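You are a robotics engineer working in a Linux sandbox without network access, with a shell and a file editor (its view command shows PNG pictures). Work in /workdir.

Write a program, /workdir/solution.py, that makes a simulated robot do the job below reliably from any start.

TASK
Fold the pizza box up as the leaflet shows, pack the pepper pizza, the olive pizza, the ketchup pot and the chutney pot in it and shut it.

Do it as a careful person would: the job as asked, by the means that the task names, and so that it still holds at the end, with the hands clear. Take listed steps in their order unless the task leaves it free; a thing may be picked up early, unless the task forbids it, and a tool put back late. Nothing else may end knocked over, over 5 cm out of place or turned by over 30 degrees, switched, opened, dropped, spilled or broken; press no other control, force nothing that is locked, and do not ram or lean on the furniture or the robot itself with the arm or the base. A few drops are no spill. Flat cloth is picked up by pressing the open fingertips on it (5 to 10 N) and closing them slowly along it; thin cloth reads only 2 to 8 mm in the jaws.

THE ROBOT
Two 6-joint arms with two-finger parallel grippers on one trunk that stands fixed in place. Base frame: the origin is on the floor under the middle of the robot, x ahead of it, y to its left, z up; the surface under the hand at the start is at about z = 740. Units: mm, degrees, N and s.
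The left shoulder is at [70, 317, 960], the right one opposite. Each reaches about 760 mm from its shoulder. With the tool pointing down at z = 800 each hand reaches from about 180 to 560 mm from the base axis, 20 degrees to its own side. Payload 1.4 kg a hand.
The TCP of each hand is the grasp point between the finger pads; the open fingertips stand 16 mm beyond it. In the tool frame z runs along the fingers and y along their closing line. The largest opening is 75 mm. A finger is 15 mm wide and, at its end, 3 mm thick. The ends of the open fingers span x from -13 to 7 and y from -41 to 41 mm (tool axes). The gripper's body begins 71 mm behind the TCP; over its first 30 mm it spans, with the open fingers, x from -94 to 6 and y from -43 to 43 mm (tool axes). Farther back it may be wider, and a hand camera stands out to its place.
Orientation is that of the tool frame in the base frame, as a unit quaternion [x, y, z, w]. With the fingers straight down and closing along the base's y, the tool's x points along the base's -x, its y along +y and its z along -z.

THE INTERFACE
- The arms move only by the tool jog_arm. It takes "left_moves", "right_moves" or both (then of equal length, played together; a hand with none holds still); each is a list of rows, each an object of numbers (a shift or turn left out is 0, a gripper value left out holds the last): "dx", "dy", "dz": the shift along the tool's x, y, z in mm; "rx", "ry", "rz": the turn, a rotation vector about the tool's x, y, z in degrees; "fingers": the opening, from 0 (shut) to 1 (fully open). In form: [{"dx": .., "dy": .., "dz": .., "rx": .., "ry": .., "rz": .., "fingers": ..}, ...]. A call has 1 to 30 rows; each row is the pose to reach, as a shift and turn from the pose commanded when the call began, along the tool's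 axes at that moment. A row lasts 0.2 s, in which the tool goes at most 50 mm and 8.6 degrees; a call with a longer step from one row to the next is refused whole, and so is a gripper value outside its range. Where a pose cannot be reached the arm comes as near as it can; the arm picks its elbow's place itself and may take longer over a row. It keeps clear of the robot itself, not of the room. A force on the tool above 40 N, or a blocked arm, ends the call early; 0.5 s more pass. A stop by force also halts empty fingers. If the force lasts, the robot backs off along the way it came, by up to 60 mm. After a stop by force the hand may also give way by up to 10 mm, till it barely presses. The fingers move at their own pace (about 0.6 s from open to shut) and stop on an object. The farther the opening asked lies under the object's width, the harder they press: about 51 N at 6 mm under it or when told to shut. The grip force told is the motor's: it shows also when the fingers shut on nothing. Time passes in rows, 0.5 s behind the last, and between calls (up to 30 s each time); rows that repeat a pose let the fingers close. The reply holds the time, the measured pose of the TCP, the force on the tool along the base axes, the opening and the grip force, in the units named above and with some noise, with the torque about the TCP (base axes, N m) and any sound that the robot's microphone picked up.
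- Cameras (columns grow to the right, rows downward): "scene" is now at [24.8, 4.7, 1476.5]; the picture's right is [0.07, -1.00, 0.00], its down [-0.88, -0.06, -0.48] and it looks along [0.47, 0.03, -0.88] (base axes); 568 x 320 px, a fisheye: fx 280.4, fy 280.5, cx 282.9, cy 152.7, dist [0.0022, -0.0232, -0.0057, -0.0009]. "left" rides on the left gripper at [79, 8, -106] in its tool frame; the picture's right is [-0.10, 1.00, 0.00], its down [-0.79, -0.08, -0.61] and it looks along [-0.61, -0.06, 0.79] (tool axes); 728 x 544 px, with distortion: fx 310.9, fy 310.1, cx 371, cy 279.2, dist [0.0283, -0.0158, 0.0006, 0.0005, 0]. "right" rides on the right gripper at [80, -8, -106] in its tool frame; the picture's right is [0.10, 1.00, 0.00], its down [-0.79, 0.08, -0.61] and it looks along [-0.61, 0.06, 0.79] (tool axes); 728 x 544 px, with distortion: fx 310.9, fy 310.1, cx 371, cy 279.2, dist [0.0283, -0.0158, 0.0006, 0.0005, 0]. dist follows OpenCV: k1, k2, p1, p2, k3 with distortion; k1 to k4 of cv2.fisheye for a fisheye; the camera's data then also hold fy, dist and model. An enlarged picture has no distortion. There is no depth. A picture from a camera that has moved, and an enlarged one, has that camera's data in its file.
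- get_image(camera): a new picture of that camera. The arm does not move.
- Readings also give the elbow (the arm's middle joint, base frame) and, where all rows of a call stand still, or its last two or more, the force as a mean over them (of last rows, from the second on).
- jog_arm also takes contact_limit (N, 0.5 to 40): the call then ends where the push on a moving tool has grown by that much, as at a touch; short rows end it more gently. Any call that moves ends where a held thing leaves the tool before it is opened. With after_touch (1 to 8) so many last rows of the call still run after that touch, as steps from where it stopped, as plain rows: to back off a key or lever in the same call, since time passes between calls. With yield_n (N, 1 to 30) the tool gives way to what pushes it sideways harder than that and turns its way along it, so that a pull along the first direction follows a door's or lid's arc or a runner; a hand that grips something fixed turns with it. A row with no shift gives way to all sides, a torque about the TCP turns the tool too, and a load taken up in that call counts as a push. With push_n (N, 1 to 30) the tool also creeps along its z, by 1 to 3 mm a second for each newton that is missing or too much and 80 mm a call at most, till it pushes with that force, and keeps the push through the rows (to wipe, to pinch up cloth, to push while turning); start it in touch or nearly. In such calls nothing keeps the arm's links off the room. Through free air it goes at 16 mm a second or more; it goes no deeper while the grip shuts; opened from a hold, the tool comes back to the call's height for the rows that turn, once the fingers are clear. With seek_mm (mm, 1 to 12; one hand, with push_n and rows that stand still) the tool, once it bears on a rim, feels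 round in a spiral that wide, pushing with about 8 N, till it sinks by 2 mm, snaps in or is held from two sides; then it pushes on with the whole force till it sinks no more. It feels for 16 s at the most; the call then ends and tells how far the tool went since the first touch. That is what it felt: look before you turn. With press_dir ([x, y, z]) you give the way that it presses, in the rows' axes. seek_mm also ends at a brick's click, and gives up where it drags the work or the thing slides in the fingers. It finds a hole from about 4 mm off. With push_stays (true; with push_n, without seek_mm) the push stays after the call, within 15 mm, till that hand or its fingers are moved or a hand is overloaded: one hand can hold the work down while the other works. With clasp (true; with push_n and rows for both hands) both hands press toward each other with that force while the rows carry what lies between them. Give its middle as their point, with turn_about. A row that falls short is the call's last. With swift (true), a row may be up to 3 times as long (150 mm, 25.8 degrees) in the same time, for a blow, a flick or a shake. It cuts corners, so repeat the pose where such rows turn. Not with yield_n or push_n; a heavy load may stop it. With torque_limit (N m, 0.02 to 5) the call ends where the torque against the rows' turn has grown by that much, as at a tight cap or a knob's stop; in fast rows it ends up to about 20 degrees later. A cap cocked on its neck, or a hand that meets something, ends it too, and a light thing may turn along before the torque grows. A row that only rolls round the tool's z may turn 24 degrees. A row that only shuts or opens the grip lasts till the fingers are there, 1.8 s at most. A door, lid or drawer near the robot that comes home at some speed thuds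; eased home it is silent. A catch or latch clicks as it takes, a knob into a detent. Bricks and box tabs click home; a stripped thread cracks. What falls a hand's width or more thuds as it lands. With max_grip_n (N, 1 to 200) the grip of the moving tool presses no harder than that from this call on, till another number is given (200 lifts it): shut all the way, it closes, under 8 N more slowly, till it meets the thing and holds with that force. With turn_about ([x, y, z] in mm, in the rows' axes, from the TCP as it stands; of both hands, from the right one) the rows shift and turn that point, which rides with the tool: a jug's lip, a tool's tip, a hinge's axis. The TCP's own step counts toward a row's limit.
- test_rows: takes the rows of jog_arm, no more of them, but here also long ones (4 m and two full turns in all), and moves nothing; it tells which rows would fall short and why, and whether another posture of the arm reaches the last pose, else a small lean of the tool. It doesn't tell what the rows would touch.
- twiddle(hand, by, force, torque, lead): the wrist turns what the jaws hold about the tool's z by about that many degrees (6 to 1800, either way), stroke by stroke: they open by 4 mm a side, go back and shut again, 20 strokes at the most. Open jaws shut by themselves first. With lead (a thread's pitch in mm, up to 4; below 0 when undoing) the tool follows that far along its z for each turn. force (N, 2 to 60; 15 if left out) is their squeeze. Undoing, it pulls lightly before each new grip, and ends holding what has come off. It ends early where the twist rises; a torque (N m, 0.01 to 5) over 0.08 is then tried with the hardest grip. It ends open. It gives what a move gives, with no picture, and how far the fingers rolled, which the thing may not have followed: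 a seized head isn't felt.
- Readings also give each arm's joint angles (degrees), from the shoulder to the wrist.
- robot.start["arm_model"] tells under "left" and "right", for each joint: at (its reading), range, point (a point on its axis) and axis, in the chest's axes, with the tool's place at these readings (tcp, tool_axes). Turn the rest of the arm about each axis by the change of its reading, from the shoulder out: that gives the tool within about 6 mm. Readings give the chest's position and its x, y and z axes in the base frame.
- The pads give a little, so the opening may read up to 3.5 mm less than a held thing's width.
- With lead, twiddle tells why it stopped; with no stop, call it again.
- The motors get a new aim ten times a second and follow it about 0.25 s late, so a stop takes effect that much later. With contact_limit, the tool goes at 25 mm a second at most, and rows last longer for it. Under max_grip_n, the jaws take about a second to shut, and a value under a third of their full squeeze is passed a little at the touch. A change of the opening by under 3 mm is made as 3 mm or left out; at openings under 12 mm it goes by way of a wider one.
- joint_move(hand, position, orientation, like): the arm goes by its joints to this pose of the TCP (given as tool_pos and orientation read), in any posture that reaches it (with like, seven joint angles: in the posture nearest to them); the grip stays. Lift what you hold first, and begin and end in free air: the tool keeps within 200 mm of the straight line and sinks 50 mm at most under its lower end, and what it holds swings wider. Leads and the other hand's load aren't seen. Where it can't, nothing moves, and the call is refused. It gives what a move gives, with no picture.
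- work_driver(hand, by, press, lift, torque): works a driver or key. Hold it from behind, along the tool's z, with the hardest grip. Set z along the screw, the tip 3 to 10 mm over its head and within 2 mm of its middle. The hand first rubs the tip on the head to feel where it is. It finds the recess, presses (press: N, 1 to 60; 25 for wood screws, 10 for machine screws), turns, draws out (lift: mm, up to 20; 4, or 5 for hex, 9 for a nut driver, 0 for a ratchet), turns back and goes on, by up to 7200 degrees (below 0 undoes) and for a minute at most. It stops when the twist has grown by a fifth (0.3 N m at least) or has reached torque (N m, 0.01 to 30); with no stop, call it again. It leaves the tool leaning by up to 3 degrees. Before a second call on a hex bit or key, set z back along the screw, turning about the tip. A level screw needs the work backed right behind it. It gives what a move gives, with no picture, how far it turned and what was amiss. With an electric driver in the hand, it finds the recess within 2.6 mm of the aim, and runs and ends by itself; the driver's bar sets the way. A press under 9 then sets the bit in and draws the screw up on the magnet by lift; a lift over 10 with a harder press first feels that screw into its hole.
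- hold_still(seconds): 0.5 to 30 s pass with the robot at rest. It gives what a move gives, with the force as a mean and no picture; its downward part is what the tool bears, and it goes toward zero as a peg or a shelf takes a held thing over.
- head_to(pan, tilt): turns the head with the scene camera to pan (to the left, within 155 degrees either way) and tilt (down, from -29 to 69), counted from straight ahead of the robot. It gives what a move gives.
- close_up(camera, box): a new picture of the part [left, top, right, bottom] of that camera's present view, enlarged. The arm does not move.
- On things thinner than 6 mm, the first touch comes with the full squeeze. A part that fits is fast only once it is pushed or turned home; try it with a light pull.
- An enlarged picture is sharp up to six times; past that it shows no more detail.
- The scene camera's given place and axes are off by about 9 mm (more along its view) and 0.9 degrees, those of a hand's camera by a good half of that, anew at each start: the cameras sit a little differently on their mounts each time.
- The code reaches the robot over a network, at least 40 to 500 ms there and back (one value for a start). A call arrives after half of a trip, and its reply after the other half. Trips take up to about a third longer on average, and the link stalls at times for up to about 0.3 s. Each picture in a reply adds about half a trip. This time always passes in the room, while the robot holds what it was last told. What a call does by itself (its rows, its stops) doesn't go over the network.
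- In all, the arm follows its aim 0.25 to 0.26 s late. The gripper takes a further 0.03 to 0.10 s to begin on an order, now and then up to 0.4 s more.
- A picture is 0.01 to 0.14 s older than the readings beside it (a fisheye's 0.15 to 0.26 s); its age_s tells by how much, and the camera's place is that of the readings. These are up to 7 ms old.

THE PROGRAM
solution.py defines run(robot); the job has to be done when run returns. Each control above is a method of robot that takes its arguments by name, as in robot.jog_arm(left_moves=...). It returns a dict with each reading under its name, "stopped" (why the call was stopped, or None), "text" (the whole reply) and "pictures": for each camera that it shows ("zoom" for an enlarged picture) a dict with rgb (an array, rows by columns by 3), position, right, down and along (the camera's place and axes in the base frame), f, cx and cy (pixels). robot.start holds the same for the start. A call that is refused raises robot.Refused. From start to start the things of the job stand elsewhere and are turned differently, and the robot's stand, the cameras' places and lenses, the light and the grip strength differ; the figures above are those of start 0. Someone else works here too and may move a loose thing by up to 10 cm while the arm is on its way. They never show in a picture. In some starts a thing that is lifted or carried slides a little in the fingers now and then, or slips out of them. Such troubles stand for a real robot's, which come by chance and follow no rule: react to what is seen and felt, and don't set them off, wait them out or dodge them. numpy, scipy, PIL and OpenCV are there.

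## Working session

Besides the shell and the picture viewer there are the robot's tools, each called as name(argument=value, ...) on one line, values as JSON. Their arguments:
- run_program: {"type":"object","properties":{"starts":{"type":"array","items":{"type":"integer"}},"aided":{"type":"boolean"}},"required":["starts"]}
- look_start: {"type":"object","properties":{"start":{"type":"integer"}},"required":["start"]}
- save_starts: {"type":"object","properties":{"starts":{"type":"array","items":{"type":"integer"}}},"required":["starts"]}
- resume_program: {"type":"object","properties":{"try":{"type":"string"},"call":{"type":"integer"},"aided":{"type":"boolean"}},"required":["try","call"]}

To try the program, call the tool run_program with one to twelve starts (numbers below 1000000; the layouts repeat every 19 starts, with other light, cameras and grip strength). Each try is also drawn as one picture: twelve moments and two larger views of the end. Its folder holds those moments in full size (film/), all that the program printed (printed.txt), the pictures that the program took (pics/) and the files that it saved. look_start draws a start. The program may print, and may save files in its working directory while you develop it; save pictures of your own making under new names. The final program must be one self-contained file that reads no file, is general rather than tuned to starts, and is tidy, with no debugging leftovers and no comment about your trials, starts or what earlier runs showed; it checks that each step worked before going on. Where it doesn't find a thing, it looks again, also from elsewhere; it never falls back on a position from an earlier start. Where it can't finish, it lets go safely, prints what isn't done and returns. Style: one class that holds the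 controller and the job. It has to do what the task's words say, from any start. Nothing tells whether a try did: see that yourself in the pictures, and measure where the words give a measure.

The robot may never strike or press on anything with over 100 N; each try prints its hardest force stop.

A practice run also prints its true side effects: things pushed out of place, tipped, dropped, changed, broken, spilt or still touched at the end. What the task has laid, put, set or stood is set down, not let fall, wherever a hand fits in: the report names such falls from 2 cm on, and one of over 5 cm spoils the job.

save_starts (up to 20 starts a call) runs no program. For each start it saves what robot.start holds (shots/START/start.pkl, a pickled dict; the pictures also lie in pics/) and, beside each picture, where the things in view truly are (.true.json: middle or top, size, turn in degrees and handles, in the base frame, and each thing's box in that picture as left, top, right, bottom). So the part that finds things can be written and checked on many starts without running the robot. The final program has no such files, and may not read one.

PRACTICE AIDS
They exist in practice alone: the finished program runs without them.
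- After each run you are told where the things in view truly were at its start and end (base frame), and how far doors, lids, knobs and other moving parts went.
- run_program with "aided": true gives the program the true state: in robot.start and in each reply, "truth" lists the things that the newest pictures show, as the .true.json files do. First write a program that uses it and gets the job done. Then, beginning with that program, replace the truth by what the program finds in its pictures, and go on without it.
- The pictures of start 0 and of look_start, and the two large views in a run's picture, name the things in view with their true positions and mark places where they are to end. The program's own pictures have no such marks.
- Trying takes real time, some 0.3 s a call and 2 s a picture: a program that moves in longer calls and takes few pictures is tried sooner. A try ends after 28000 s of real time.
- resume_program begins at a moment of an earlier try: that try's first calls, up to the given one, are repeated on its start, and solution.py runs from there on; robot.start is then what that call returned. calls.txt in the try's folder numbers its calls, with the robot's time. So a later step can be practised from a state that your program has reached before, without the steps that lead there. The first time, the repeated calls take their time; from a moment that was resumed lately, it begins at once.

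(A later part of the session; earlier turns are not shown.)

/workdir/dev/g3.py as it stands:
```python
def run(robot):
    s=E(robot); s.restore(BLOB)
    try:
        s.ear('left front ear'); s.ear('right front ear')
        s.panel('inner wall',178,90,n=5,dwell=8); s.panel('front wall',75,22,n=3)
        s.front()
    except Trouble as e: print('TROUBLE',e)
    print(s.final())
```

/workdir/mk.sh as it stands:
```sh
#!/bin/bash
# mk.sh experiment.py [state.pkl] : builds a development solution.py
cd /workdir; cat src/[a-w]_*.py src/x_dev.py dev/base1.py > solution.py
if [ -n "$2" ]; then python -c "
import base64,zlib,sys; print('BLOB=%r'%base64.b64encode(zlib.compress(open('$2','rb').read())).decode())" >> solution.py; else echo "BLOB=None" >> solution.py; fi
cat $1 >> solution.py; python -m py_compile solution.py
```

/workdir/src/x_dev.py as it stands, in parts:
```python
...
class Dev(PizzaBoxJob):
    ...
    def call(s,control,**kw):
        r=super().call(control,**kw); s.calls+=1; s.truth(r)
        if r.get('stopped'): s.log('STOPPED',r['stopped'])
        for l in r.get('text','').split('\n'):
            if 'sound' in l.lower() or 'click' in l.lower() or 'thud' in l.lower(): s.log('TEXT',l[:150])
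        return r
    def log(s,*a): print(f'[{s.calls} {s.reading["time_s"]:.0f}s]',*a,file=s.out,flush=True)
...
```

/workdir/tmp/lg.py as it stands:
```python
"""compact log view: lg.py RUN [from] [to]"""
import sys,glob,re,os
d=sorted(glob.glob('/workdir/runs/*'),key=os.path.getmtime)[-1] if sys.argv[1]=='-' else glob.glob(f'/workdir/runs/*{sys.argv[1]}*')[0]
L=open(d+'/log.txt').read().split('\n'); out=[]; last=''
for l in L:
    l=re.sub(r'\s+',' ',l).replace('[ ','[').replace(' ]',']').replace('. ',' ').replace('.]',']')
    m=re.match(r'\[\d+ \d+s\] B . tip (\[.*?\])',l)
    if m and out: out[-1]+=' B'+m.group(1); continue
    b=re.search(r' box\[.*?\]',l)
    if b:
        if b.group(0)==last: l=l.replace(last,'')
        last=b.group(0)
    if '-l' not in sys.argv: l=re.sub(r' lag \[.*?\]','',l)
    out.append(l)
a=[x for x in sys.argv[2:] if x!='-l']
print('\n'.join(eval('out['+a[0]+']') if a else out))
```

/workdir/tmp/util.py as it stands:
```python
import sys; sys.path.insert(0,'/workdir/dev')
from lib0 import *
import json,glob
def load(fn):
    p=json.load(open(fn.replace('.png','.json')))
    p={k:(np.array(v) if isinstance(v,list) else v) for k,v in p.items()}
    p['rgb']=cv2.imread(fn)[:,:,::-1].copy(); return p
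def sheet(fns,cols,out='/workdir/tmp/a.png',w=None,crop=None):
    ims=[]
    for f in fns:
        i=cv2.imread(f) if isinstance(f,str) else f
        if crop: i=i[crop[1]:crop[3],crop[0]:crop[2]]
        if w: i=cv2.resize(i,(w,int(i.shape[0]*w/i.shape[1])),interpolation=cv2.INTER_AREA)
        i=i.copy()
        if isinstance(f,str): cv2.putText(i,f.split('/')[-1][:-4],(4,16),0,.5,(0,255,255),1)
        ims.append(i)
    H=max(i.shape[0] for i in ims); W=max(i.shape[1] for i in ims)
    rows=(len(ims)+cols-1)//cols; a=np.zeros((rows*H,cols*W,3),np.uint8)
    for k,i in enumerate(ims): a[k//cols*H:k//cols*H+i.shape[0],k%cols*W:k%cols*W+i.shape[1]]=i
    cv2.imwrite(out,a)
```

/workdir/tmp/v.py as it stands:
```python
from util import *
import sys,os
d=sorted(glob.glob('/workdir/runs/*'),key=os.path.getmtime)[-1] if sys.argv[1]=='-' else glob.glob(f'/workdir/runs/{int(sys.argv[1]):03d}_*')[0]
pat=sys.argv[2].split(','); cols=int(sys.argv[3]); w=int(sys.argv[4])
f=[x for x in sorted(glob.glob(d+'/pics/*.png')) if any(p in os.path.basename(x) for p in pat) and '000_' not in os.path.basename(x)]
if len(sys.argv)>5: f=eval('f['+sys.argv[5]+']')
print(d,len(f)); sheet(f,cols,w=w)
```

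resume_program(try="020_start8", call=130)

```text
start 8: the program ran to its end; ended at 300 s after 11 calls; force stops 0; side effects: none; picture: runs/023_start8/film.png
truly, at the start (base frame, mm): pizza box middle [340.0, -9.0, 741.0], turned 137.0 degrees; pepper pizza middle [720.0, -13.0, 755.0], turned 178.0 degrees; pizza box inside top [338.0, -10.0, 743.0], turned 137.0 degrees; olive pizza middle [719.0, 73.0, 755.0], turned -178.0 degrees; ketchup pot middle [757.0, 181.0, 760.0], turned -180.0 degrees; chutney pot middle [681.0, 181.0, 760.0], turned -180.0 degrees; pizza box back wall middle [256.0, -98.0, 741.0], turned to -0.0 degrees (shut 90.0, open 0.0); pizza box left back ear middle [349.0, -184.0, 741.0], turned to 0.0 degrees (shut 90.0, open 0.0); pizza box left side middle [432.0, -96.0, 741.0], turned to 0.0 degrees (shut 90.0, open 0.0); pizza box lid middle [177.0, -183.0, 741.0], turned to 0.0 degrees (shut 90.0, open 0.0); pizza box left lid wing middle [259.0, -265.0, 741.0], turned to 0.0 degrees (shut 90.0, open 0.0); pizza box right front ear middle [331.0, 167.0, 741.0], turned to -0.0 degrees (shut 90.0, open 0.0); pizza box right back ear middle [164.0, -11.0, 741.0], turned to 0.0 degrees (shut 90.0, open 0.0); pizza box right side middle [247.0, 77.0, 741.0], turned to 0.0 degrees (shut 90.0, open 0.0); pizza box right lid wing middle [89.0, -106.0, 741.0], turned to 0.0 degrees (shut 90.0, open 0.0); box leaflet middle [530.0, -304.0, 873.0], turned -144.0 degrees
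truly, at the end (base frame, mm): pizza box middle [347.0, -42.0, 742.0], turned 123.0 degrees; pepper pizza middle [720.0, -13.0, 755.0], turned 178.0 degrees; pizza box inside top [345.0, -43.0, 743.0], turned 123.0 degrees; olive pizza middle [719.0, 73.0, 755.0], turned -178.0 degrees; ketchup pot middle [757.0, 181.0, 760.0], turned -180.0 degrees; chutney pot middle [681.0, 181.0, 760.0], turned -180.0 degrees; pizza box right side middle [287.0, 50.0, 765.0], turned to 70.8 degrees (shut 90.0, open 0.0); pizza box right front ear middle [389.0, 117.0, 765.0], turned to -1.2 degrees (shut 90.0, open 0.0); pizza box front wall middle [449.0, 24.0, 742.0], turned to 0.4 degrees (shut 90.0, open 0.0); pizza box wall top middle [473.0, 40.0, 742.0], turned to -0.0 degrees (shut 90.0, open 0.0); pizza box inner wall middle [496.0, 55.0, 742.0], turned to -0.0 degrees (shut 90.0, open 0.0); pizza box right back ear middle [185.0, -16.0, 765.0], turned to -1.2 degrees (shut 90.0, open 0.0); pizza box left front ear middle [489.0, -51.0, 770.0], turned to 45.7 degrees (shut 90.0, open 0.0); pizza box back wall middle [245.0, -108.0, 742.0], turned to -0.1 degrees (shut 90.0, open 0.0); pizza box left side middle [405.0, -131.0, 766.0], turned to 80.0 degrees (shut 90.0, open 0.0); pizza box left back ear middle [303.0, -197.0, 766.0], turned to -0.5 degrees (shut 90.0, open 0.0)
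truly, parts that move: pizza box back wall turns from 90 (shut) to 0 (open) degrees: -0 at the start, -0.1 to -0 on the way, -0.1 at the end; pizza box left back ear turns from 90 (shut) to 0 (open) degrees: 0 at the start, -0.5 to 0 on the way, -0.5 at the end; pizza box left side turns from 90 (shut) to 0 (open) degrees: 0 at the start, 0 to 80 on the way, 80 at the end; pizza box lid turns from 90 (shut) to 0 (open) degrees: 0 at the start, 0 to 0.1 on the way, 0.1 at the end; pizza box left lid wing turns from 90 (shut) to 0 (open) degrees: 0 at the start, 0 to 0 on the way, 0 at the end; pizza box right front ear turns from 90 (shut) to 0 (open) degrees: -0 at the start, -1.2 to -0 on the way, -1.2 at the end; pizza box right back ear turns from 90 (shut) to 0 (open) degrees: 0 at the start, -1.2 to 0 on the way, -1.2 at the end; pizza box right side turns from 90 (shut) to 0 (open) degrees: 0 at the start, 0 to 70.8 on the way, 70.8 at the end
time_s: 298.1
left_tool_pos: [332.1, 71.8, 790.7]
left_orientation: [0.953, 0.294, 0.012, 0.078]
left_contact_force: [1.5, -2.1, 0.1]
left_wrist_torque: [-0.07, -0.02, 0.05]
left_grip_width: 29.4
left_gripper_force: 0.1
left_joint angles: [45.6, 23.6, 0.0, 123.4, 24.3, 87.2, -99.9]
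left_elbow: [148.0, 210.0, 1201.9]
left hand out of reach, approached as far as the arm can: row 1 (row 1: the arm can't take that pose from this posture; short by 0.0 mm and 6.0 degrees)
right_tool_pos: [116.7, -511.8, 1021.4]
right_orientation: [0.623, 0.782, 0.023, -0.009]
right_contact_force: [-0.2, -1.5, 0.3]
right_wrist_torque: [-0.03, -0.04, 0.04]
right_grip_width: 75.1
right_gripper_force: 0.1
right_joint angles: [-76.3, 0.8, 0.0, 94.8, 86.8, 88.6, 0.8]
right_elbow: [66.0, -323.1, 1224.0]
left joints allow a turn about the tool's z of: [10.0, -230.0]
chest position: [-0.3, 0.0, 959.9]
chest axes: [[1.0
[ 45.6  23.6 123.3  24.4  87.1 -99.9]
-90 every row is in reach
-100 every row is in reach
-104 every row is in reach
-108 every row is in reach
-112 every row is in reach
-116 every row is in reach
-120 every row is in reach
100 left hand would fall short: row 1 (row 1: joint 6 at its end (1 is at the shoulder); short by 75.0 mm and 142.0 degrees; another posture of the arm reaches the last pose)
110 left hand would fall short: row 1 (row 1: joint 6 at its end (1 is at the shoulder); short by 74.0 mm and 132.0 degrees; another posture of the arm reaches the last pose)
116 left hand would fall short: row 1 (row 1: joint 6 at its end (1 is at the shoulder); short by 71.0 mm and 126.0 degrees; another posture of the arm reaches the last pose)
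120 left hand would fall short: row 1 (row 1: joint 6 at its end (1 is at the shoulder); short by 69.0 mm and 121.0 degrees; no clear posture reaches the last pose from here; it does with the tool turned
```

```bash
cd /workdir && python - <<'E'
import re
p='src/x_dev.py'; t=open(p).read()
t=t.replace("""        if r.get('stopped'): s.log('STOPPED',r['stopped'])""","""        if r.get('stopped'): s.log('STOPPED',r['stopped'])
        for k in r:
            if 'out of reach' in k: s.log('SHORT',k[:5],r[k],[{a:round(b,1) for a,b in m[0].items()} for n,m in kw.items() if n.endswith('moves')],[len(m) for n,m in kw.items() if n.endswith('moves')],s.trim)
            elif k not in s.__dict__.setdefault('keys',set(s.robot.start)|{'truth'}) and 'allow a turn' not in k: s.keys.add(k); s.log('KEY',k,str(r[k])[:150])""")
open(p,'w').write(t)
E
./mk.sh dev/g3.py runs/018_start8/state_right_side.pkl
```

```text
(no output)
```

resume_program(try="018_start8", call=93, aided=true)

```text
start 8: the program ran to its end; ended at 612 s after 212 calls; force stops 0; side effects: box is still touched; box inner is still touched; picture: runs/024_start8/film.png
truly, at the start (base frame, mm): pizza box middle [340.0, -9.0, 741.0], turned 137.0 degrees; pepper pizza middle [720.0, -13.0, 755.0], turned 178.0 degrees; pizza box inside top [338.0, -10.0, 743.0], turned 137.0 degrees; olive pizza middle [719.0, 73.0, 755.0], turned -178.0 degrees; ketchup pot middle [757.0, 181.0, 760.0], turned -180.0 degrees; chutney pot middle [681.0, 181.0, 760.0], turned -180.0 degrees; pizza box back wall middle [256.0, -98.0, 741.0], turned to -0.0 degrees (shut 90.0, open 0.0); pizza box left back ear middle [349.0, -184.0, 741.0], turned to 0.0 degrees (shut 90.0, open 0.0); pizza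 box left side middle [432.0, -96.0, 741.0], turned to 0.0 degrees (shut 90.0, open 0.0); pizza box lid middle [177.0, -183.0, 741.0], turned to 0.0 degrees (shut 90.0, open 0.0); pizza box left lid wing middle [259.0, -265.0, 741.0], turned to 0.0 degrees (shut 90.0, open 0.0); pizza box right front ear middle [331.0, 167.0, 741.0], turned to -0.0 degrees (shut 90.0, open 0.0); pizza box right back ear middle [164.0, -11.0, 741.0], turned to 0.0 degrees (shut 90.0, open 0.0); pizza box right side middle [247.0, 77.0, 741.0], turned to 0.0 degrees (shut 90.0, open 0.0); pizza box right lid wing middle [89.0, -106.0, 741.0], turned to 0.0 degrees (shut 90.0, open 0.0); box leaflet middle [530.0, -304.0, 873.0], turned -144.0 degrees
truly, at the end (base frame, mm): pizza box middle [326.0, -86.0, 741.0], turned 134.0 degrees; pizza box inside top [325.0, -87.0, 743.0], turned 134.0 degrees; olive pizza middle [719.0, 73.0, 755.0], turned -178.0 degrees; ketchup pot middle [757.0, 181.0, 760.0], turned -180.0 degrees; chutney pot middle [681.0, 181.0, 760.0], turned -180.0 degrees; pizza box inner wall middle [412.0, -2.0, 803.0], turned to -0.8 degrees (shut 90.0, open 0.0); pizza box back wall middle [239.0, -171.0, 742.0], turned to 0.1 degrees (shut 90.0, open 0.0); pizza box wall top middle [421.0, 7.0, 778.0], turned to 75.0 degrees (shut 90.0, open 0.0); pizza box front wall middle [409.0, -5.0, 758.0], turned to 41.7 degrees (shut 90.0, open 0.0); pizza box left front ear middle [452.0, -76.0, 774.0], turned to 82.8 degrees (shut 90.0, open 0.0); pizza box right front ear middle [337.0, 40.0, 775.0], turned to 85.8 degrees (shut 90.0, open 0.0); pizza box left back ear middle [316.0, -248.0, 765.0], turned to 0.1 degrees (shut 90.0, open 0.0); pizza box right side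 middle [250.0, -7.0, 765.0], turned to 70.9 degrees (shut 90.0, open 0.0); pizza box left side middle [402.0, -164.0, 766.0], turned to 73.1 degrees (shut 90.0, open 0.0); pizza box lid middle [156.0, -252.0, 742.0], turned to -0.1 degrees (shut 90.0, open 0.0); pizza box right lid wing middle [72.0, -171.0, 742.0], turned to 0.2 degrees (shut 90.0, open 0.0)
truly, parts that move: pizza box back wall turns from 90 (shut) to 0 (open) degrees: -0 at the start, -0.5 to 0.7 on the way, 0.1 at the end; pizza box left back ear turns from 90 (shut) to 0 (open) degrees: 0 at the start, -0.5 to 0.1 on the way, 0.1 at the end; pizza box left side turns from 90 (shut) to 0 (open) degrees: 0 at the start, 0 to 85.8 on the way, 73.1 at the end; pizza box lid turns from 90 (shut) to 0 (open) degrees: 0 at the start, -0.1 to 0.1 on the way, -0.1 at the end; pizza box left lid wing turns from 90 (shut) to 0 (open) degrees: 0 at the start, 0 to 0.2 on the way, 0.2 at the end; pizza box right front ear turns from 90 (shut) to 0 (open) degrees: -0 at the start, -2.7 to 144.7 on the way, 85.8 at the end; pizza box right back ear turns from 90 (shut) to 0 (open) degrees: 0 at the start, -1.2 to 0 on the way, -1.2 at the end; pizza box right side turns from 90 (shut) to 0 (open) degrees: 0 at the start, 0 to 85.3 on the way, 70.9 at the end
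LS=73 RFE=86 RS=71 FW=42 WT=75 LFE=83 box[326. -86. 134.]
```

```bash
cd /workdir && python tmp/lg.py - | cut -c1-420 | tail -22
```

```text
[268 557s] to 53 t38 w59 l tip [32.3 -82.2 -0.1] F [4.6 -3.5 26.3] w 52.9 g 1.9 FW=46 B[32.2 -124.6 31.7]
[269 559s] rest l tip [34.1 -84.6 8.9] F [-9.1 3 -3.6] w 75.1 g 0.1 FW=19 WT=90 box[328 -81 135]
[272 561s] SAVED front_wall call 272
[272 561s] placements 137 (np.float64(1.8475865695111846), array([328., -81., 135])) cpu 1.6
[272 561s] plan 1.85 left {'flip': -1, 'lean': 0, 'x': 0} x [1 0 0] z [0 0.2 -1] hold [0 70 3] [0 0 -1] cpu 1.6
[280 581s] hold r tip [0.9 76.7 0.2] F [-0.1 1.1 25] w 0.0 g 10.4
[287 594s] wall 39 l tip [1.1 -131.8 14.6] F [-12.1 -4 -3.3] w 75.1 g 0.1 FW=32
[288 595s] wall 64 l tip [0.6 -117.4 30.3] F [-13.9 -5.3 -3.8] w 75.1 g 0.5 FW=56 WT=88
[289 597s] wall 90 l tip [-0.1 -98.2 41.4] F [-12.8 -6 -4.3] w 75.1 g 0.2 RFE=107 FW=79 WT=76 LFE=96 tilt1
[292 599s] down 5 l tip [-0.2 -101.3 41] F [12.5 -1.6 0.2] w 53.2 g 21.6 RFE=100 FW=77 WT=73 box[328 -82 135]
[293 600s] down 20 l tip [-0.6 -101.7 39.6] F [-9.8 -5.9 10.4] w 53.2 g 21.9
[294 601s] down 35 l tip [-0.6 -104.4 37.5] F [3.5 -4 13.4] w 53.2 g 20.8 FW=72 WT=78
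[295 603s] down 50 l tip [-0.5 -108.8 35] F [7.5 -5.1 14.5] w 52.9 g 22.6 LS=82 RS=73 FW=67 WT=86
[296 604s] down 65 l tip [-0.8 -114.6 31.7] F [9.4 -5.9 10.9] w 49.7 g 22.2 RFE=94 FW=60 WT=90 IW=3
[297 606s] down 78 l tip [-0.6 -114.5 32.4] F [-3.3 -4.9 14.9] w 49.4 g 21.6 RFE=98
[298 607s] down 86 l tip [-0.7 -115 32.3] F [11.2 -3.8 12.5] w 49.4 g 21.0 RFE=102 RS=76 WT=93
[299 608s] pinch l tip [-0.4 -120.2 29.4] F [5.2 -2.6 13.2] w 49.4 g 20.8 LS=86 RS=79 FW=56 WT=100
[302 611s] rest l tip [-4.8 -110 73.5] F [-2 0.8 -4] w 39.4 g 0.0 LS=73 RFE=87 RS=71 FW=47 WT=70 IW=-1 box[326 -86 134]
[303 612s] STOPPED stopped in row 1 (left hand): the held thing left the tool; the commanded pose is now the measured one
[303 612s] KEY stopped in row 1 (left hand) the held thing left the tool; the commanded pose is now the measured one
[305 612s] SAVED front call 305
```

```bash
cd /workdir && python tmp/lg.py 024 | cut -c1-330 | head -100
```

```text
[93 214s] placements 90 (np.float64(2.326589029096601), array([343., -13., 136])) cpu 1.1
[93 214s] plan 2.33 right {'flip': -1, 'lean': -24, 'most': 80, 'askew': 0} x [0 0.9 -0.4] z [0.1 -0.4 -0.9] hold [55 -55 3] [-0.2 -0.2 -0.9] cpu 1.1
[99 231s] hold l tip [57.2 -56.4 0.4] F [1.3 3.2 24] w 0.0 g 44.8 LS=80 RS=71 box[343 -13 136]
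[105 246s] KEY left_mean force [-2.96, -0.92, 24.47]
[105 246s] KEY right_mean force [0.38, -0.48, -0.65]
[105 246s] grip r tip [-103.8 -134.6 28.8] F [3.8 13 1.1] w 2.4 g 24.9 LS=84
[106 248s] ear 24 r tip [-89.3 -132 30.9] F [2.4 8.3 -1] w 2.4 g 25.2 LFE=22
[107 251s] ear 52 r tip [-75.1 -121.6 32.7] F [1.1 4.1 -4.5] w 2.4 g 25.3 LFE=50
[108 253s] ear 80 r tip [-67.4 -105 33.7] F [4.6 13.9 -6] w 2.4 g 26.0 LFE=79
[109 253s] KEY taken 
[112 266s] rest r tip [-74 -126 87.8] F [-1.3 -1.1 -3.1] w 30.5 g 0.0 LS=80 LFE=45
[115 268s] placements 90 (np.float64(1.9366953126013993), array([343., -73., 136])) cpu 1.1
[127 294s] slid l tip [110.6 -54.7 31] F [-1.3 1.1 14.4] w 2.4 g 24.8 RS=85 box[337 -69 135]
[129 296s] slid to [343 -73 136] [338 -70 135]
[129 296s] plan 1.29 right {'flip': 1, 'lean': 0, 'most': 145, 'askew': 24} x [0.9 -0.4 0.1] z [0.1 0 -1] hold [55 60 3] [0 0 -1] cpu 1.4
[136 305s] hold l tip [56.2 61.6 3.4] F [-2.5 0.3 22.4] w 0.0 g 23.5 RS=71 box[338 -70 135]
[142 318s] grip r tip [-68.8 -109.1 30.2] F [-2.1 -5.2 0.2] w 2.4 g 24.4 LS=84 LFE=70 box[338 -71 134]
[143 320s] ear 92 r tip [-67.2 -94.8 30.9] F [1.1 4 -1.1] w 2.4 g 24.6 LFE=92
[144 322s] ear 119 r tip [-71.1 -77.5 31.1] F [2.1 9.3 0.6] w 2.4 g 24.0 LFE=118 box[338 -72 134]
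[145 324s] ear 145 r tip [-80.2 -67.2 30.2] F [0.3 -1.3 -1.1] w 2.7 g 26.0 LFE=139 box[338 -71 134]
[147 324s] KEY 4.38 times; it has an f, cx and cy of its own 
[149 338s] rest r tip [-65.5 -92.6 85.3] F [-1 -1.3 -4] w 30.5 g 0.0 LS=80 LFE=83 box[338 -71 135]
[152 339s] SAVED left_front_ear call 152
[152 339s] plan 0.49 left {'flip': -1, 'lean': -24, 'most': 145, 'askew': 0} x [-0 0.9 -0.4] z [-0.1 -0.4 -0.9] hold [-55 60 3] [0 0 -1] cpu 0.3
[160 358s] hold r tip [-53.4 61.1 0.4] F [-0.4 0.1 13.6] w 0.0 g 13.2
[166 370s] grip l tip [100.8 -135.5 31.5] F [-2.2 -0.4 0.4] w 2.4 g 24.7 RFE=-3 RS=83 box[339 -75 134] tilt1
[167 372s] ear 43 l tip [72.1 -123.5 34] F [-6.8 -0.7 -4.3] w 2.4 g 25.0 RFE=39 box[338 -75 134]
[168 375s] ear 94 l tip [56.5 -88 36.6] F [-8 0.8 -5.8] w 2.4 g 24.9 RFE=92 box[337 -75 134]
[169 377s] ear 145 l tip [74.1 -54.1 36.1] F [4.3 2.9 -2.3] w 2.4 g 25.5 RFE=143 box[338 -74 134]
[173 390s] rest l tip [61.8 -89.9 88.2] F [-0.7 -0.6 -3.3] w 30.5 g 0.0 RFE=86 RS=71 box[336 -74 135]
[176 392s] SAVED right_front_ear call 176
[176 392s] plan 0.0 left lean 0 [30 -149 1.5]
[184 409s] squeeze d18 h-0 t-3 w69 l tip [25.6 -133.1 -1] F [7.6 0.9 15.3] w 67.8 g 9.4 box[337 -73 135] B[25 -200.9 -3.9]
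[185 410s] to 12 t7 w67 l tip [25 -136.2 0.2] F [-1.4 -1.7 16] w 62.6 g 7.4 WT=6 IW=6 B[24.6 -198.4 7.7]
[186 412s] to 26 t17 w66 l tip [24.4 -134.8 0.6] F [-5.6 -3 16.6] w 60.8 g 7.6 WT=12 IW=12 B[24.1 -193.2 17.4]
[187 414s] to 41 t28 w64 l tip [24.1 -134.1 0.7] F [0.8 -5.8 16.3] w 58.1 g 4.6 WT=21 IW=15 B[24 -186.1 26.6]
[188 416s] to 58 t38 w60 l tip [24 -135.1 0.6] F [5.6 -6.3 16] w 52.9 g 0.1 WT=8 LFE=81 IW=-1 box[335 -76 135] B[25.2 -177.3 32.4]
[189 419s] rest l tip [30.2 -131 12.4] F [-9.6 1.4 -3.4] w 75.1 g 0.0 box[331 -78 135]
[195 427s] squeeze d19 h6 t-2 w69 l tip [30.3 -129.8 -1.9] F [-4.2 -0.8 22.7] w 69.7 g 16.1 box[332 -77 135] B[30.2 -199.5 -4.7]
[196 428s] to 20 t7 w69 l tip [30.6 -128.8 -1.7] F [-3 -0.6 24] w 68.9 g 11.1 WT=16 IW=4 B[30.6 -197.3 6.2]
[197 430s] to 35 t18 w67 l tip [31.7 -126.9 -1.8] F [-3.1 -0.4 25.6] w 67.2 g 10.9 WT=25 IW=10 B[31.7 -191.3 17.5]
[198 432s] to 51 t29 w64 l tip [29.9 -130.3 -0.8] F [-1.8 -1.6 26.4] w 59.9 g 7.3 WT=35 IW=14 B[30 -182.7 28.2]
[199 434s] to 63 t38 w61 l tip [29.3 -134.8 -0.5] F [0.7 -3.5 23.8] w 54.5 g 0.0 WT=38 IW=9 box[330 -79 135] B[29.7 -177.4 33.5]
[200 436s] rest l tip [31.6 -132.8 6.7] F [-0.4 -0.6 -4.3] w 75.1 g 0.0 WT=17 IW=-0 box[329 -80 135]
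[206 444s] squeeze d21 h14 t-2 w69 l tip [33.8 -127.7 -1.8] F [-1.5 -0.5 22.7] w 69.4 g 14.5 box[330 -79 135] B[33.5 -197.1 -4.5]
[207 446s] to 30 t7 w68 l tip [33.5 -128.9 -1.5] F [2.6 -0.2 24.9] w 65.9 g 10.6 WT=26 IW=5 box[329 -80 135] B[33.3 -194.2 7.1]
[208 448s] to 46 t18 w65 l tip [33.9 -128.1 -1.5] F [-1.3 -0.2 25.5] w 61.8 g 7.2 WT=36 IW=9 B[33.7 -186.8 17.6]
[209 450s] to 63 t30 w61 l tip [33.2 -129 -1.3] F [-0.8 -2.1 26.4] w 57.0 g 1.1 WT=47 IW=12 B[33 -178.5 27]
[210 452s] to 75 t38 w57 l tip [32.5 -131.6 -1.1] F [1.1 -2.7 25.2] w 52.9 g 5.2 WT=54 B[32.6 -172.9 32]
[211 454s] rest l tip [36.3 -131.6 7.3] F [-3.5 1.1 -4.9] w 75.1 g 0.1 WT=24 IW=1 box[328 -80 135]
[215 461s] squeeze d24 h20 t-2 w69 l tip [33.3 -124.4 -2] F [-2.8 -1.8 24.8] w 69.4 g 14.1 box[329 -79 135] B[33 -193.8 -5]
[216 463s] to 39 t7 w67 l tip [34 -123.4 -2.3] F [1.2 -1.1 27.9] w 67.2 g 10.7 WT=34 IW=4 B[33.7 -190.1 5.6]
[217 466s] to 56 t18 w63 l tip [34.5 -123.3 -2.3] F [-1.6 0.3 27.9] w 59.4 g 6.7 WT=49 IW=10 B[34.9 -180.1 15.2]
[218 467s] to 74 t30 w57 l tip [34.1 -120.9 -3] F [1 -2.1 29.9] w 55.1 g 0.1 WT=64 B[34 -169.6 22.8]
[219 469s] to 94 t38 w47 l tip [34.3 -123.4 -2.7] F [-0.2 0.2 30.8] w 43.2 g 0.0 WT=85 IW=12 B[34.4 -157.9 23.4]
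[220 470s] to 116 t38 w30 l tip [32.8 -123.6 -2.1] F [2.5 1 31.2] w 27.0 g 0.1 WT=104 B[33 -145.1 14.3]
[221 472s] to 140 t46 w15 l tip [34 -124.1 -1.8] F [-2 5.8 28] w 14.0 g 0.0 WT=129 IW=6 B[34 -133.8 8.3]
[222 480s] dwell l tip [33.3 -124.1 -1.6] F [2.7 3.5 27.7] w 13.8 g 0.0
[223 484s] rest l tip [33.4 -126.2 6.3] F [-7.1 0.9 -3] w 74.8 g 0.0 WT=75 IW=2
[229 492s] squeeze d42 h24 t21 w69 l tip [27.7 -103.8 1.2] F [7.1 -0.1 16.5] w 61.6 g 0.0 WT=79 B[28.4 -162 21.5]
[230 494s] to 97 t29 w57 l tip [27.6 -101.3 0.1] F [5 -2.6 23.4] w 56.2 g 0.1 WT=90 IW=3 B[27.9 -151.4 25.6]
[231 495s] to 119 t35 w40 l tip [27.6 -101 -0.2] F [5.2 -2.5 25.7] w 40.2 g 0.1 WT=109 IW=5 B[28 -134.9 21.5]
[232 497s] to 144 t43 w26 l tip [28 -103.4 -0.2] F [7.1 -1.2 23] w 23.8 g 0.1 WT=134 LFE=83 B[28.5 -121.1 15.6]
[233 499s] to 162 t49 w14 l tip [28.5 -104.7 0.2] F [6.4 -0.1 22.4] w 11.1 g 0.7 RFE=95 WT=155 LFE=96 B[28.7 -112.2 8.3]
[234 507s] dwell l tip [28.6 -104.8 0.3] F [-3.2 1.6 20.7] w 13.2 g 0.0 RFE=93 WT=152 LFE=93 box[329 -78 135]
[235 511s] rest l tip [27.3 -104.8 11.6] F [0.7 1 -3.4] w 74.5 g 0.1 RFE=86 WT=90 LFE=83 IW=2
[238 512s] KEY 4.37 times; it has an f, cx and cy of its own 
[238 512s] SAVED inner_wall call 238
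[238 512s] plan 0.0 left lean 0 [30 -96.6 1.5]
[245 522s] squeeze d14 h0 t-3 w69 l tip [23.6 -88.3 0.6] F [-1.8 0.3 16] w 61.8 g 0.4 box[330 -78 135] B[23.4 -150 -1.8]
[246 524s] to 12 t7 w61 l tip [23.1 -87 1.4] F [-5.8 -1.6 16.2] w 57.0 g 5.8 FW=11 B[23 -143.6 8.4]
[247 525s] to 26 t19 w60 l tip [22.5 -85.7 1.8] F [6.9 -3.7 15.2] w 53.7 g 0.1 FW=6 WT=101 box[329 -79 135] B[22.8 -136.9 17.9]
[248 527s] to 41 t31 w58 l tip [22.8 -83.7 1.6] F [6.6 -5.8 17.5] w 52.9 g 0.0 WT=109 B[23.1 -129.9 27.3]
[249 529s] to 52 t38 w57 l tip [23.3 -82.9 1.3] F [7.1 -7 18.4] w 48.9 g 0.1 FW=4 WT=116 IW=3 B[23.8 -122.5 30.1]
[250 532s] rest l tip [25.3 -83.6 15.4] F [-10 2.1 -2.8] w 74.5 g 0.1 FW=1 WT=90 IW=2 box[328 -80 136]
[256 540s] squeeze d14 h1 t-3 w69 l tip [24.5 -87.5 -0.2] F [1.3 0.4 18.1] w 62.9 g 0.4 box[329 -79 135] B[24.2 -150.3 -3]
[257 541s] STOPPED stopped in row 3 (left hand): the held thing left the tool; the commanded pose is now the measured one
[257 541s] KEY stopped in row 3 (left hand) the held thing left the tool; the commanded pose is now the measured one
[257 541s] to 13 t8 w62 l tip [23.6 -88.5 3] F [1.8 -0 3.1] w 56.4 g 2.0 FW=9 WT=92 B[23.1 -144.4 10.2]
[258 543s] rest l tip [27.7 -80.7 8.7] F [0.8 -0.8 -1.9] w 74.5 g 0.0 FW=0 WT=90 box[328 -80 135]
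[264 550s] squeeze d14 h0 t-3 w69 l tip [32.7 -84.9 -1.3] F [3.8 0.4 23.9] w 64.5 g 0.3 box[329 -79 135] B[32.6 -149.4 -4.4]
[265 552s] to 13 t7 w64 l tip [32.9 -82.3 -0.5] F [-1.7 -0.7 25] w 62.1 g 9.1 FW=12 WT=93 box[330 -79 135] B[32.7 -144 6.9]
[266 553s] to 27 t19 w63 l tip [32.3 -81.7 0.1] F [3.7 -0.4 25.4] w 58.3 g 3.8 FW=25 WT=97 box[329 -80 135] B[32.1 -137.3 17.6]
[267 555s] to 42 t31 w61 l tip [32.5 -81.2 -0] F [3.1 -2.1 26.6] w 55.6 g 2.7 FW=39 B[32.2 -129.4 27.8]
[268 557s] to 53 t38 w59 l tip [32.3 -82.2 -0.1] F [4.6 -3.5 26.3] w 52.9 g 1.9 FW=46 B[32.2 -124.6 31.7]
[269 559s] rest l tip [34.1 -84.6 8.9] F [-9.1 3 -3.6] w 75.1 g 0.1 FW=19 WT=90 box[328 -81 135]
[272 561s] SAVED front_wall call 272
[272 561s] placements 137 (np.float64(1.8475865695111846), array([328., -81., 135])) cpu 1.6
[272 561s] plan 1.85 left {'flip': -1, 'lean': 0, 'x': 0} x [1 0 0] z [0 0.2 -1] hold [0 70 3] [0 0 -1] cpu 1.6
[280 581s] hold r tip [0.9 76.7 0.2] F [-0.1 1.1 25] w 0.0 g 10.4
[287 594s] wall 39 l tip [1.1 -131.8 14.6] F [-12.1 -4 -3.3] w 75.1 g 0.1 FW=32
[288 595s] wall 64 l tip [0.6 -117.4 30.3] F [-13.9 -5.3 -3.8] w 75.1 g 0.5 FW=56 WT=88
[289 597s] wall 90 l tip [-0.1 -98.2 41.4] F [-12.8 -6 -4.3] w 75.1 g 0.2 RFE=107 FW=79 WT=76 LFE=96 tilt1
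[292 599s] down 5 l tip [-0.2 -101.3 41] F [12.5 -1.6 0.2] w 53.2 g 21.6 RFE=100 FW=77 WT=73 box[328 -82 135]
[293 600s] down 20 l tip [-0.6 -101.7 39.6] F [-9.8 -5.9 10.4] w 53.2 g 21.9
[294 601s] down 35 l tip [-0.6 -104.4 37.5] F [3.5 -4 13.4] w 53.2 g 20.8 FW=72 WT=78
[295 603s] down 50 l tip [-0.5 -108.8 35] F [7.5 -5.1 14.5] w 52.9 g 22.6 LS=82 RS=73 FW=67 WT=86
[296 604s] down 65 l tip [-0.8 -114.6 31.7] F [9.4 -5.9 10.9] w 49.7 g 22.2 RFE=94 FW=60 WT=90 IW=3
[297 606s] down 78 l tip [-0.6 -114.5 32.4] F [-3.3 -4.9 14.9] w 49.4 g 21.6 RFE=98
[298 607s] down 86 l tip [-0.7 -115 32.3] F [11.2 -3.8 12.5] w 49.4 g 21.0 RFE=102 RS=76 WT=93
```

```bash
cd /workdir && python tmp/v.py 24 zoom 5 300
```

```text
/workdir/runs/024_start8 12
```

View /workdir/tmp/a.png

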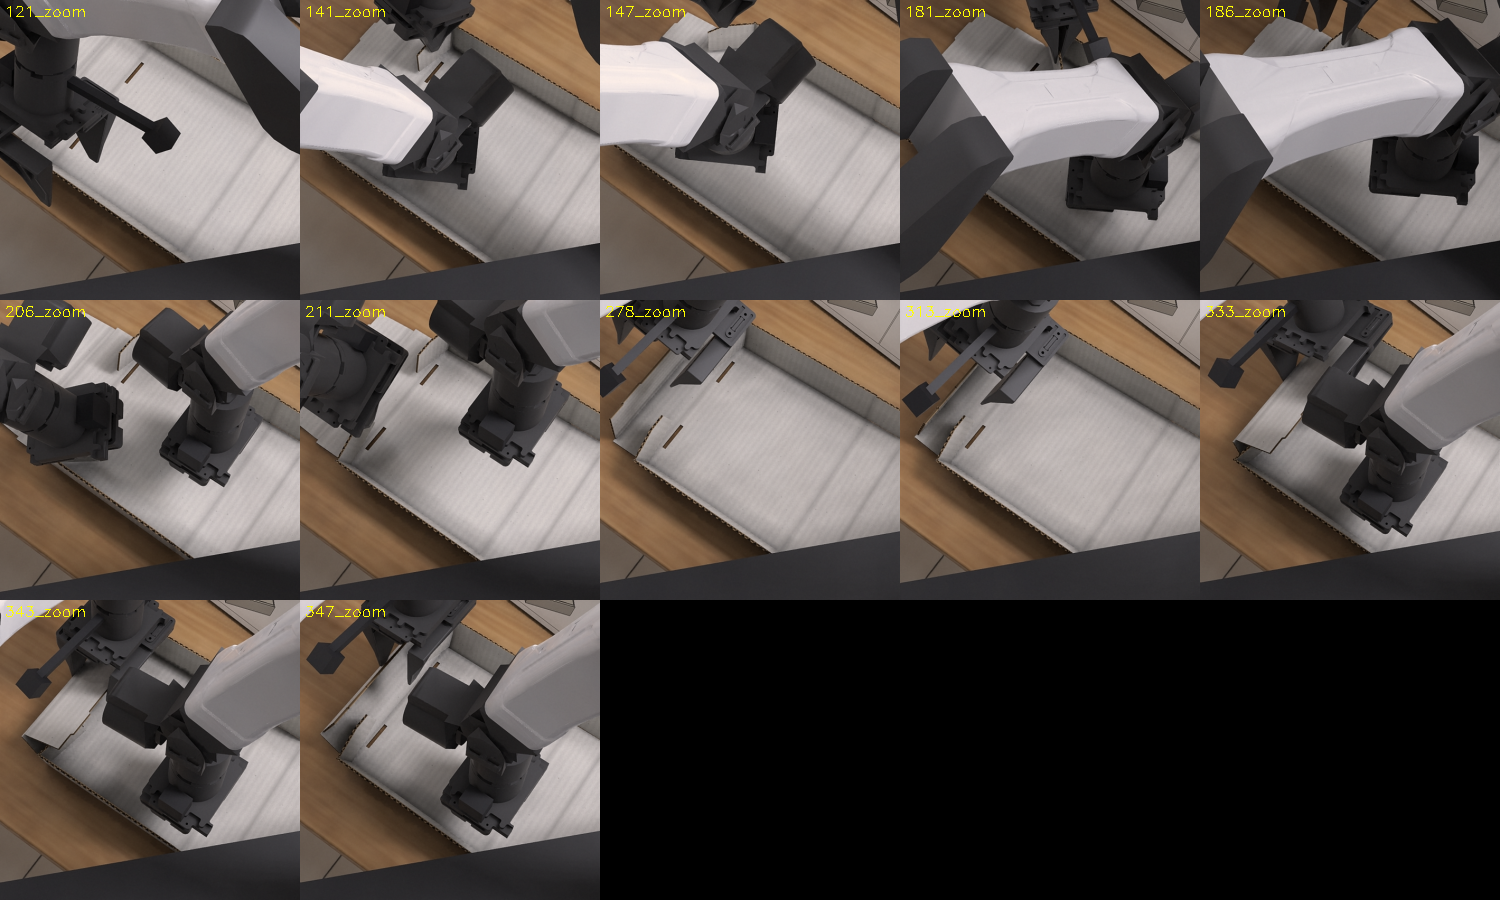

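```bash
cd /workdir && sed -n 115,133p runs/020_start8/calls.txt | tr '\n' ';'; cat > solution.py <<'E'
def run(robot):
    s=robot.start
    print({k:v for k,v in s.items() if k.startswith('left') and 'force' not in k or k in('time_s','stopped')})
    for rz in(0,-5,5): print(rz,robot.test_rows(left_moves=[dict(rz=rz)])['text'][:220])
E
```

```text
115 270.2 s jog_arm;116 270.3 s get_image;117 270.5 s close_up;118 278.6 s jog_arm;119 281.2 s jog_arm;120 282.2 s jog_arm;121 283.0 s jog_arm;122 283.9 s jog_arm;123 284.7 s jog_arm;124 288.7 s jog_arm;125 292.5 s jog_arm;126 293.4 s jog_arm;127 294.2 s jog_arm;128 295.0 s jog_arm;129 296.0 s jog_arm;130 298.1 s jog_arm;131 298.2 s get_image;132 300.9 s jog_arm;133 302.0 s jog_arm;
```

resume_program(try="020_start8", call=129)

```text
start 8: the program ran to its end; ended at 296 s after 3 calls; force stops 0; side effects: box right dust is still touched; box right side is still touched; picture: runs/025_start8/film.png
truly, at the start (base frame, mm): pizza box middle [340.0, -9.0, 741.0], turned 137.0 degrees; pepper pizza middle [720.0, -13.0, 755.0], turned 178.0 degrees; pizza box inside top [338.0, -10.0, 743.0], turned 137.0 degrees; olive pizza middle [719.0, 73.0, 755.0], turned -178.0 degrees; ketchup pot middle [757.0, 181.0, 760.0], turned -180.0 degrees; chutney pot middle [681.0, 181.0, 760.0], turned -180.0 degrees; pizza box back wall middle [256.0, -98.0, 741.0], turned to -0.0 degrees (shut 90.0, open 0.0); pizza box left back ear middle [349.0, -184.0, 741.0], turned to 0.0 degrees (shut 90.0, open 0.0); pizza box left side middle [432.0, -96.0, 741.0], turned to 0.0 degrees (shut 90.0, open 0.0); pizza box lid middle [177.0, -183.0, 741.0], turned to 0.0 degrees (shut 90.0, open 0.0); pizza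 box left lid wing middle [259.0, -265.0, 741.0], turned to 0.0 degrees (shut 90.0, open 0.0); pizza box right front ear middle [331.0, 167.0, 741.0], turned to -0.0 degrees (shut 90.0, open 0.0); pizza box right back ear middle [164.0, -11.0, 741.0], turned to 0.0 degrees (shut 90.0, open 0.0); pizza box right side middle [247.0, 77.0, 741.0], turned to 0.0 degrees (shut 90.0, open 0.0); pizza box right lid wing middle [89.0, -106.0, 741.0], turned to 0.0 degrees (shut 90.0, open 0.0); box leaflet middle [530.0, -304.0, 873.0], turned -144.0 degrees
truly, at the end (base frame, mm): pizza box middle [347.0, -42.0, 742.0], turned 123.0 degrees; pepper pizza middle [720.0, -13.0, 755.0], turned 178.0 degrees; pizza box inside top [345.0, -43.0, 743.0], turned 123.0 degrees; olive pizza middle [719.0, 73.0, 755.0], turned -178.0 degrees; ketchup pot middle [757.0, 181.0, 760.0], turned -180.0 degrees; chutney pot middle [681.0, 181.0, 760.0], turned -180.0 degrees; pizza box front wall middle [449.0, 25.0, 742.0], turned to 0.4 degrees (shut 90.0, open 0.0); pizza box inner wall middle [496.0, 55.0, 742.0], turned to -0.0 degrees (shut 90.0, open 0.0); pizza box left front ear middle [488.0, -51.0, 770.0], turned to 45.7 degrees (shut 90.0, open 0.0); pizza box back wall middle [244.0, -108.0, 742.0], turned to 0.7 degrees (shut 90.0, open 0.0); pizza box left side middle [404.0, -130.0, 767.0], turned to 80.0 degrees (shut 90.0, open 0.0); pizza box left back ear middle [303.0, -197.0, 767.0], turned to -0.5 degrees (shut 90.0, open 0.0); pizza box lid middle [147.0, -171.0, 744.0], turned to 0.2 degrees (shut 90.0, open 0.0); pizza box left lid wing middle [207.0, -271.0, 745.0], turned to 0.2 degrees (shut 90.0, open 0.0); serving tray middle [719.0, 91.0, 747.0], turned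 -180.0 degrees; box leaflet middle [530.0, -304.0, 873.0], turned -144.0 degrees
truly, parts that move: pizza box back wall turns from 90 (shut) to 0 (open) degrees: -0 at the start, -0 to 0.8 on the way, 0.7 at the end; pizza box left back ear turns from 90 (shut) to 0 (open) degrees: 0 at the start, -0.5 to 0 on the way, -0.5 at the end; pizza box left side turns from 90 (shut) to 0 (open) degrees: 0 at the start, 0 to 85.3 on the way, 80 at the end; pizza box lid turns from 90 (shut) to 0 (open) degrees: 0 at the start, 0 to 0.2 on the way, 0.2 at the end; pizza box left lid wing turns from 90 (shut) to 0 (open) degrees: 0 at the start, 0 to 0.2 on the way, 0.2 at the end; pizza box right front ear turns from 90 (shut) to 0 (open) degrees: -0 at the start, -1.2 to -0 on the way, -1.2 at the end; pizza box right back ear turns from 90 (shut) to 0 (open) degrees: 0 at the start, 0 to 0 on the way, 0 at the end; pizza box right side turns from 90 (shut) to 0 (open) degrees: 0 at the start, 0 to 83.3 on the way, 82.7 at the end
{'stopped': None, 'time_s': 296.0, 'left_tool_pos': [330.2, 74.9, 789.2], 'left_orientation': [0.956, 0.283, 0.01, 0.072], 'left_wrist_torque': [-0.06, -0.25, 0.67], 'left_grip_width': 3.0, 'left_joint angles': [45.5, 23.5, 0.0, 123.9, 24.7, 87.2, -101.4], 'left_elbow': [148.0, 211.0, 1201.9], "left joints allow a turn about the tool's z of": [10.0, -230.0]}
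0 every row is in reach
-5 every row is in reach
5 every row is in reach
```

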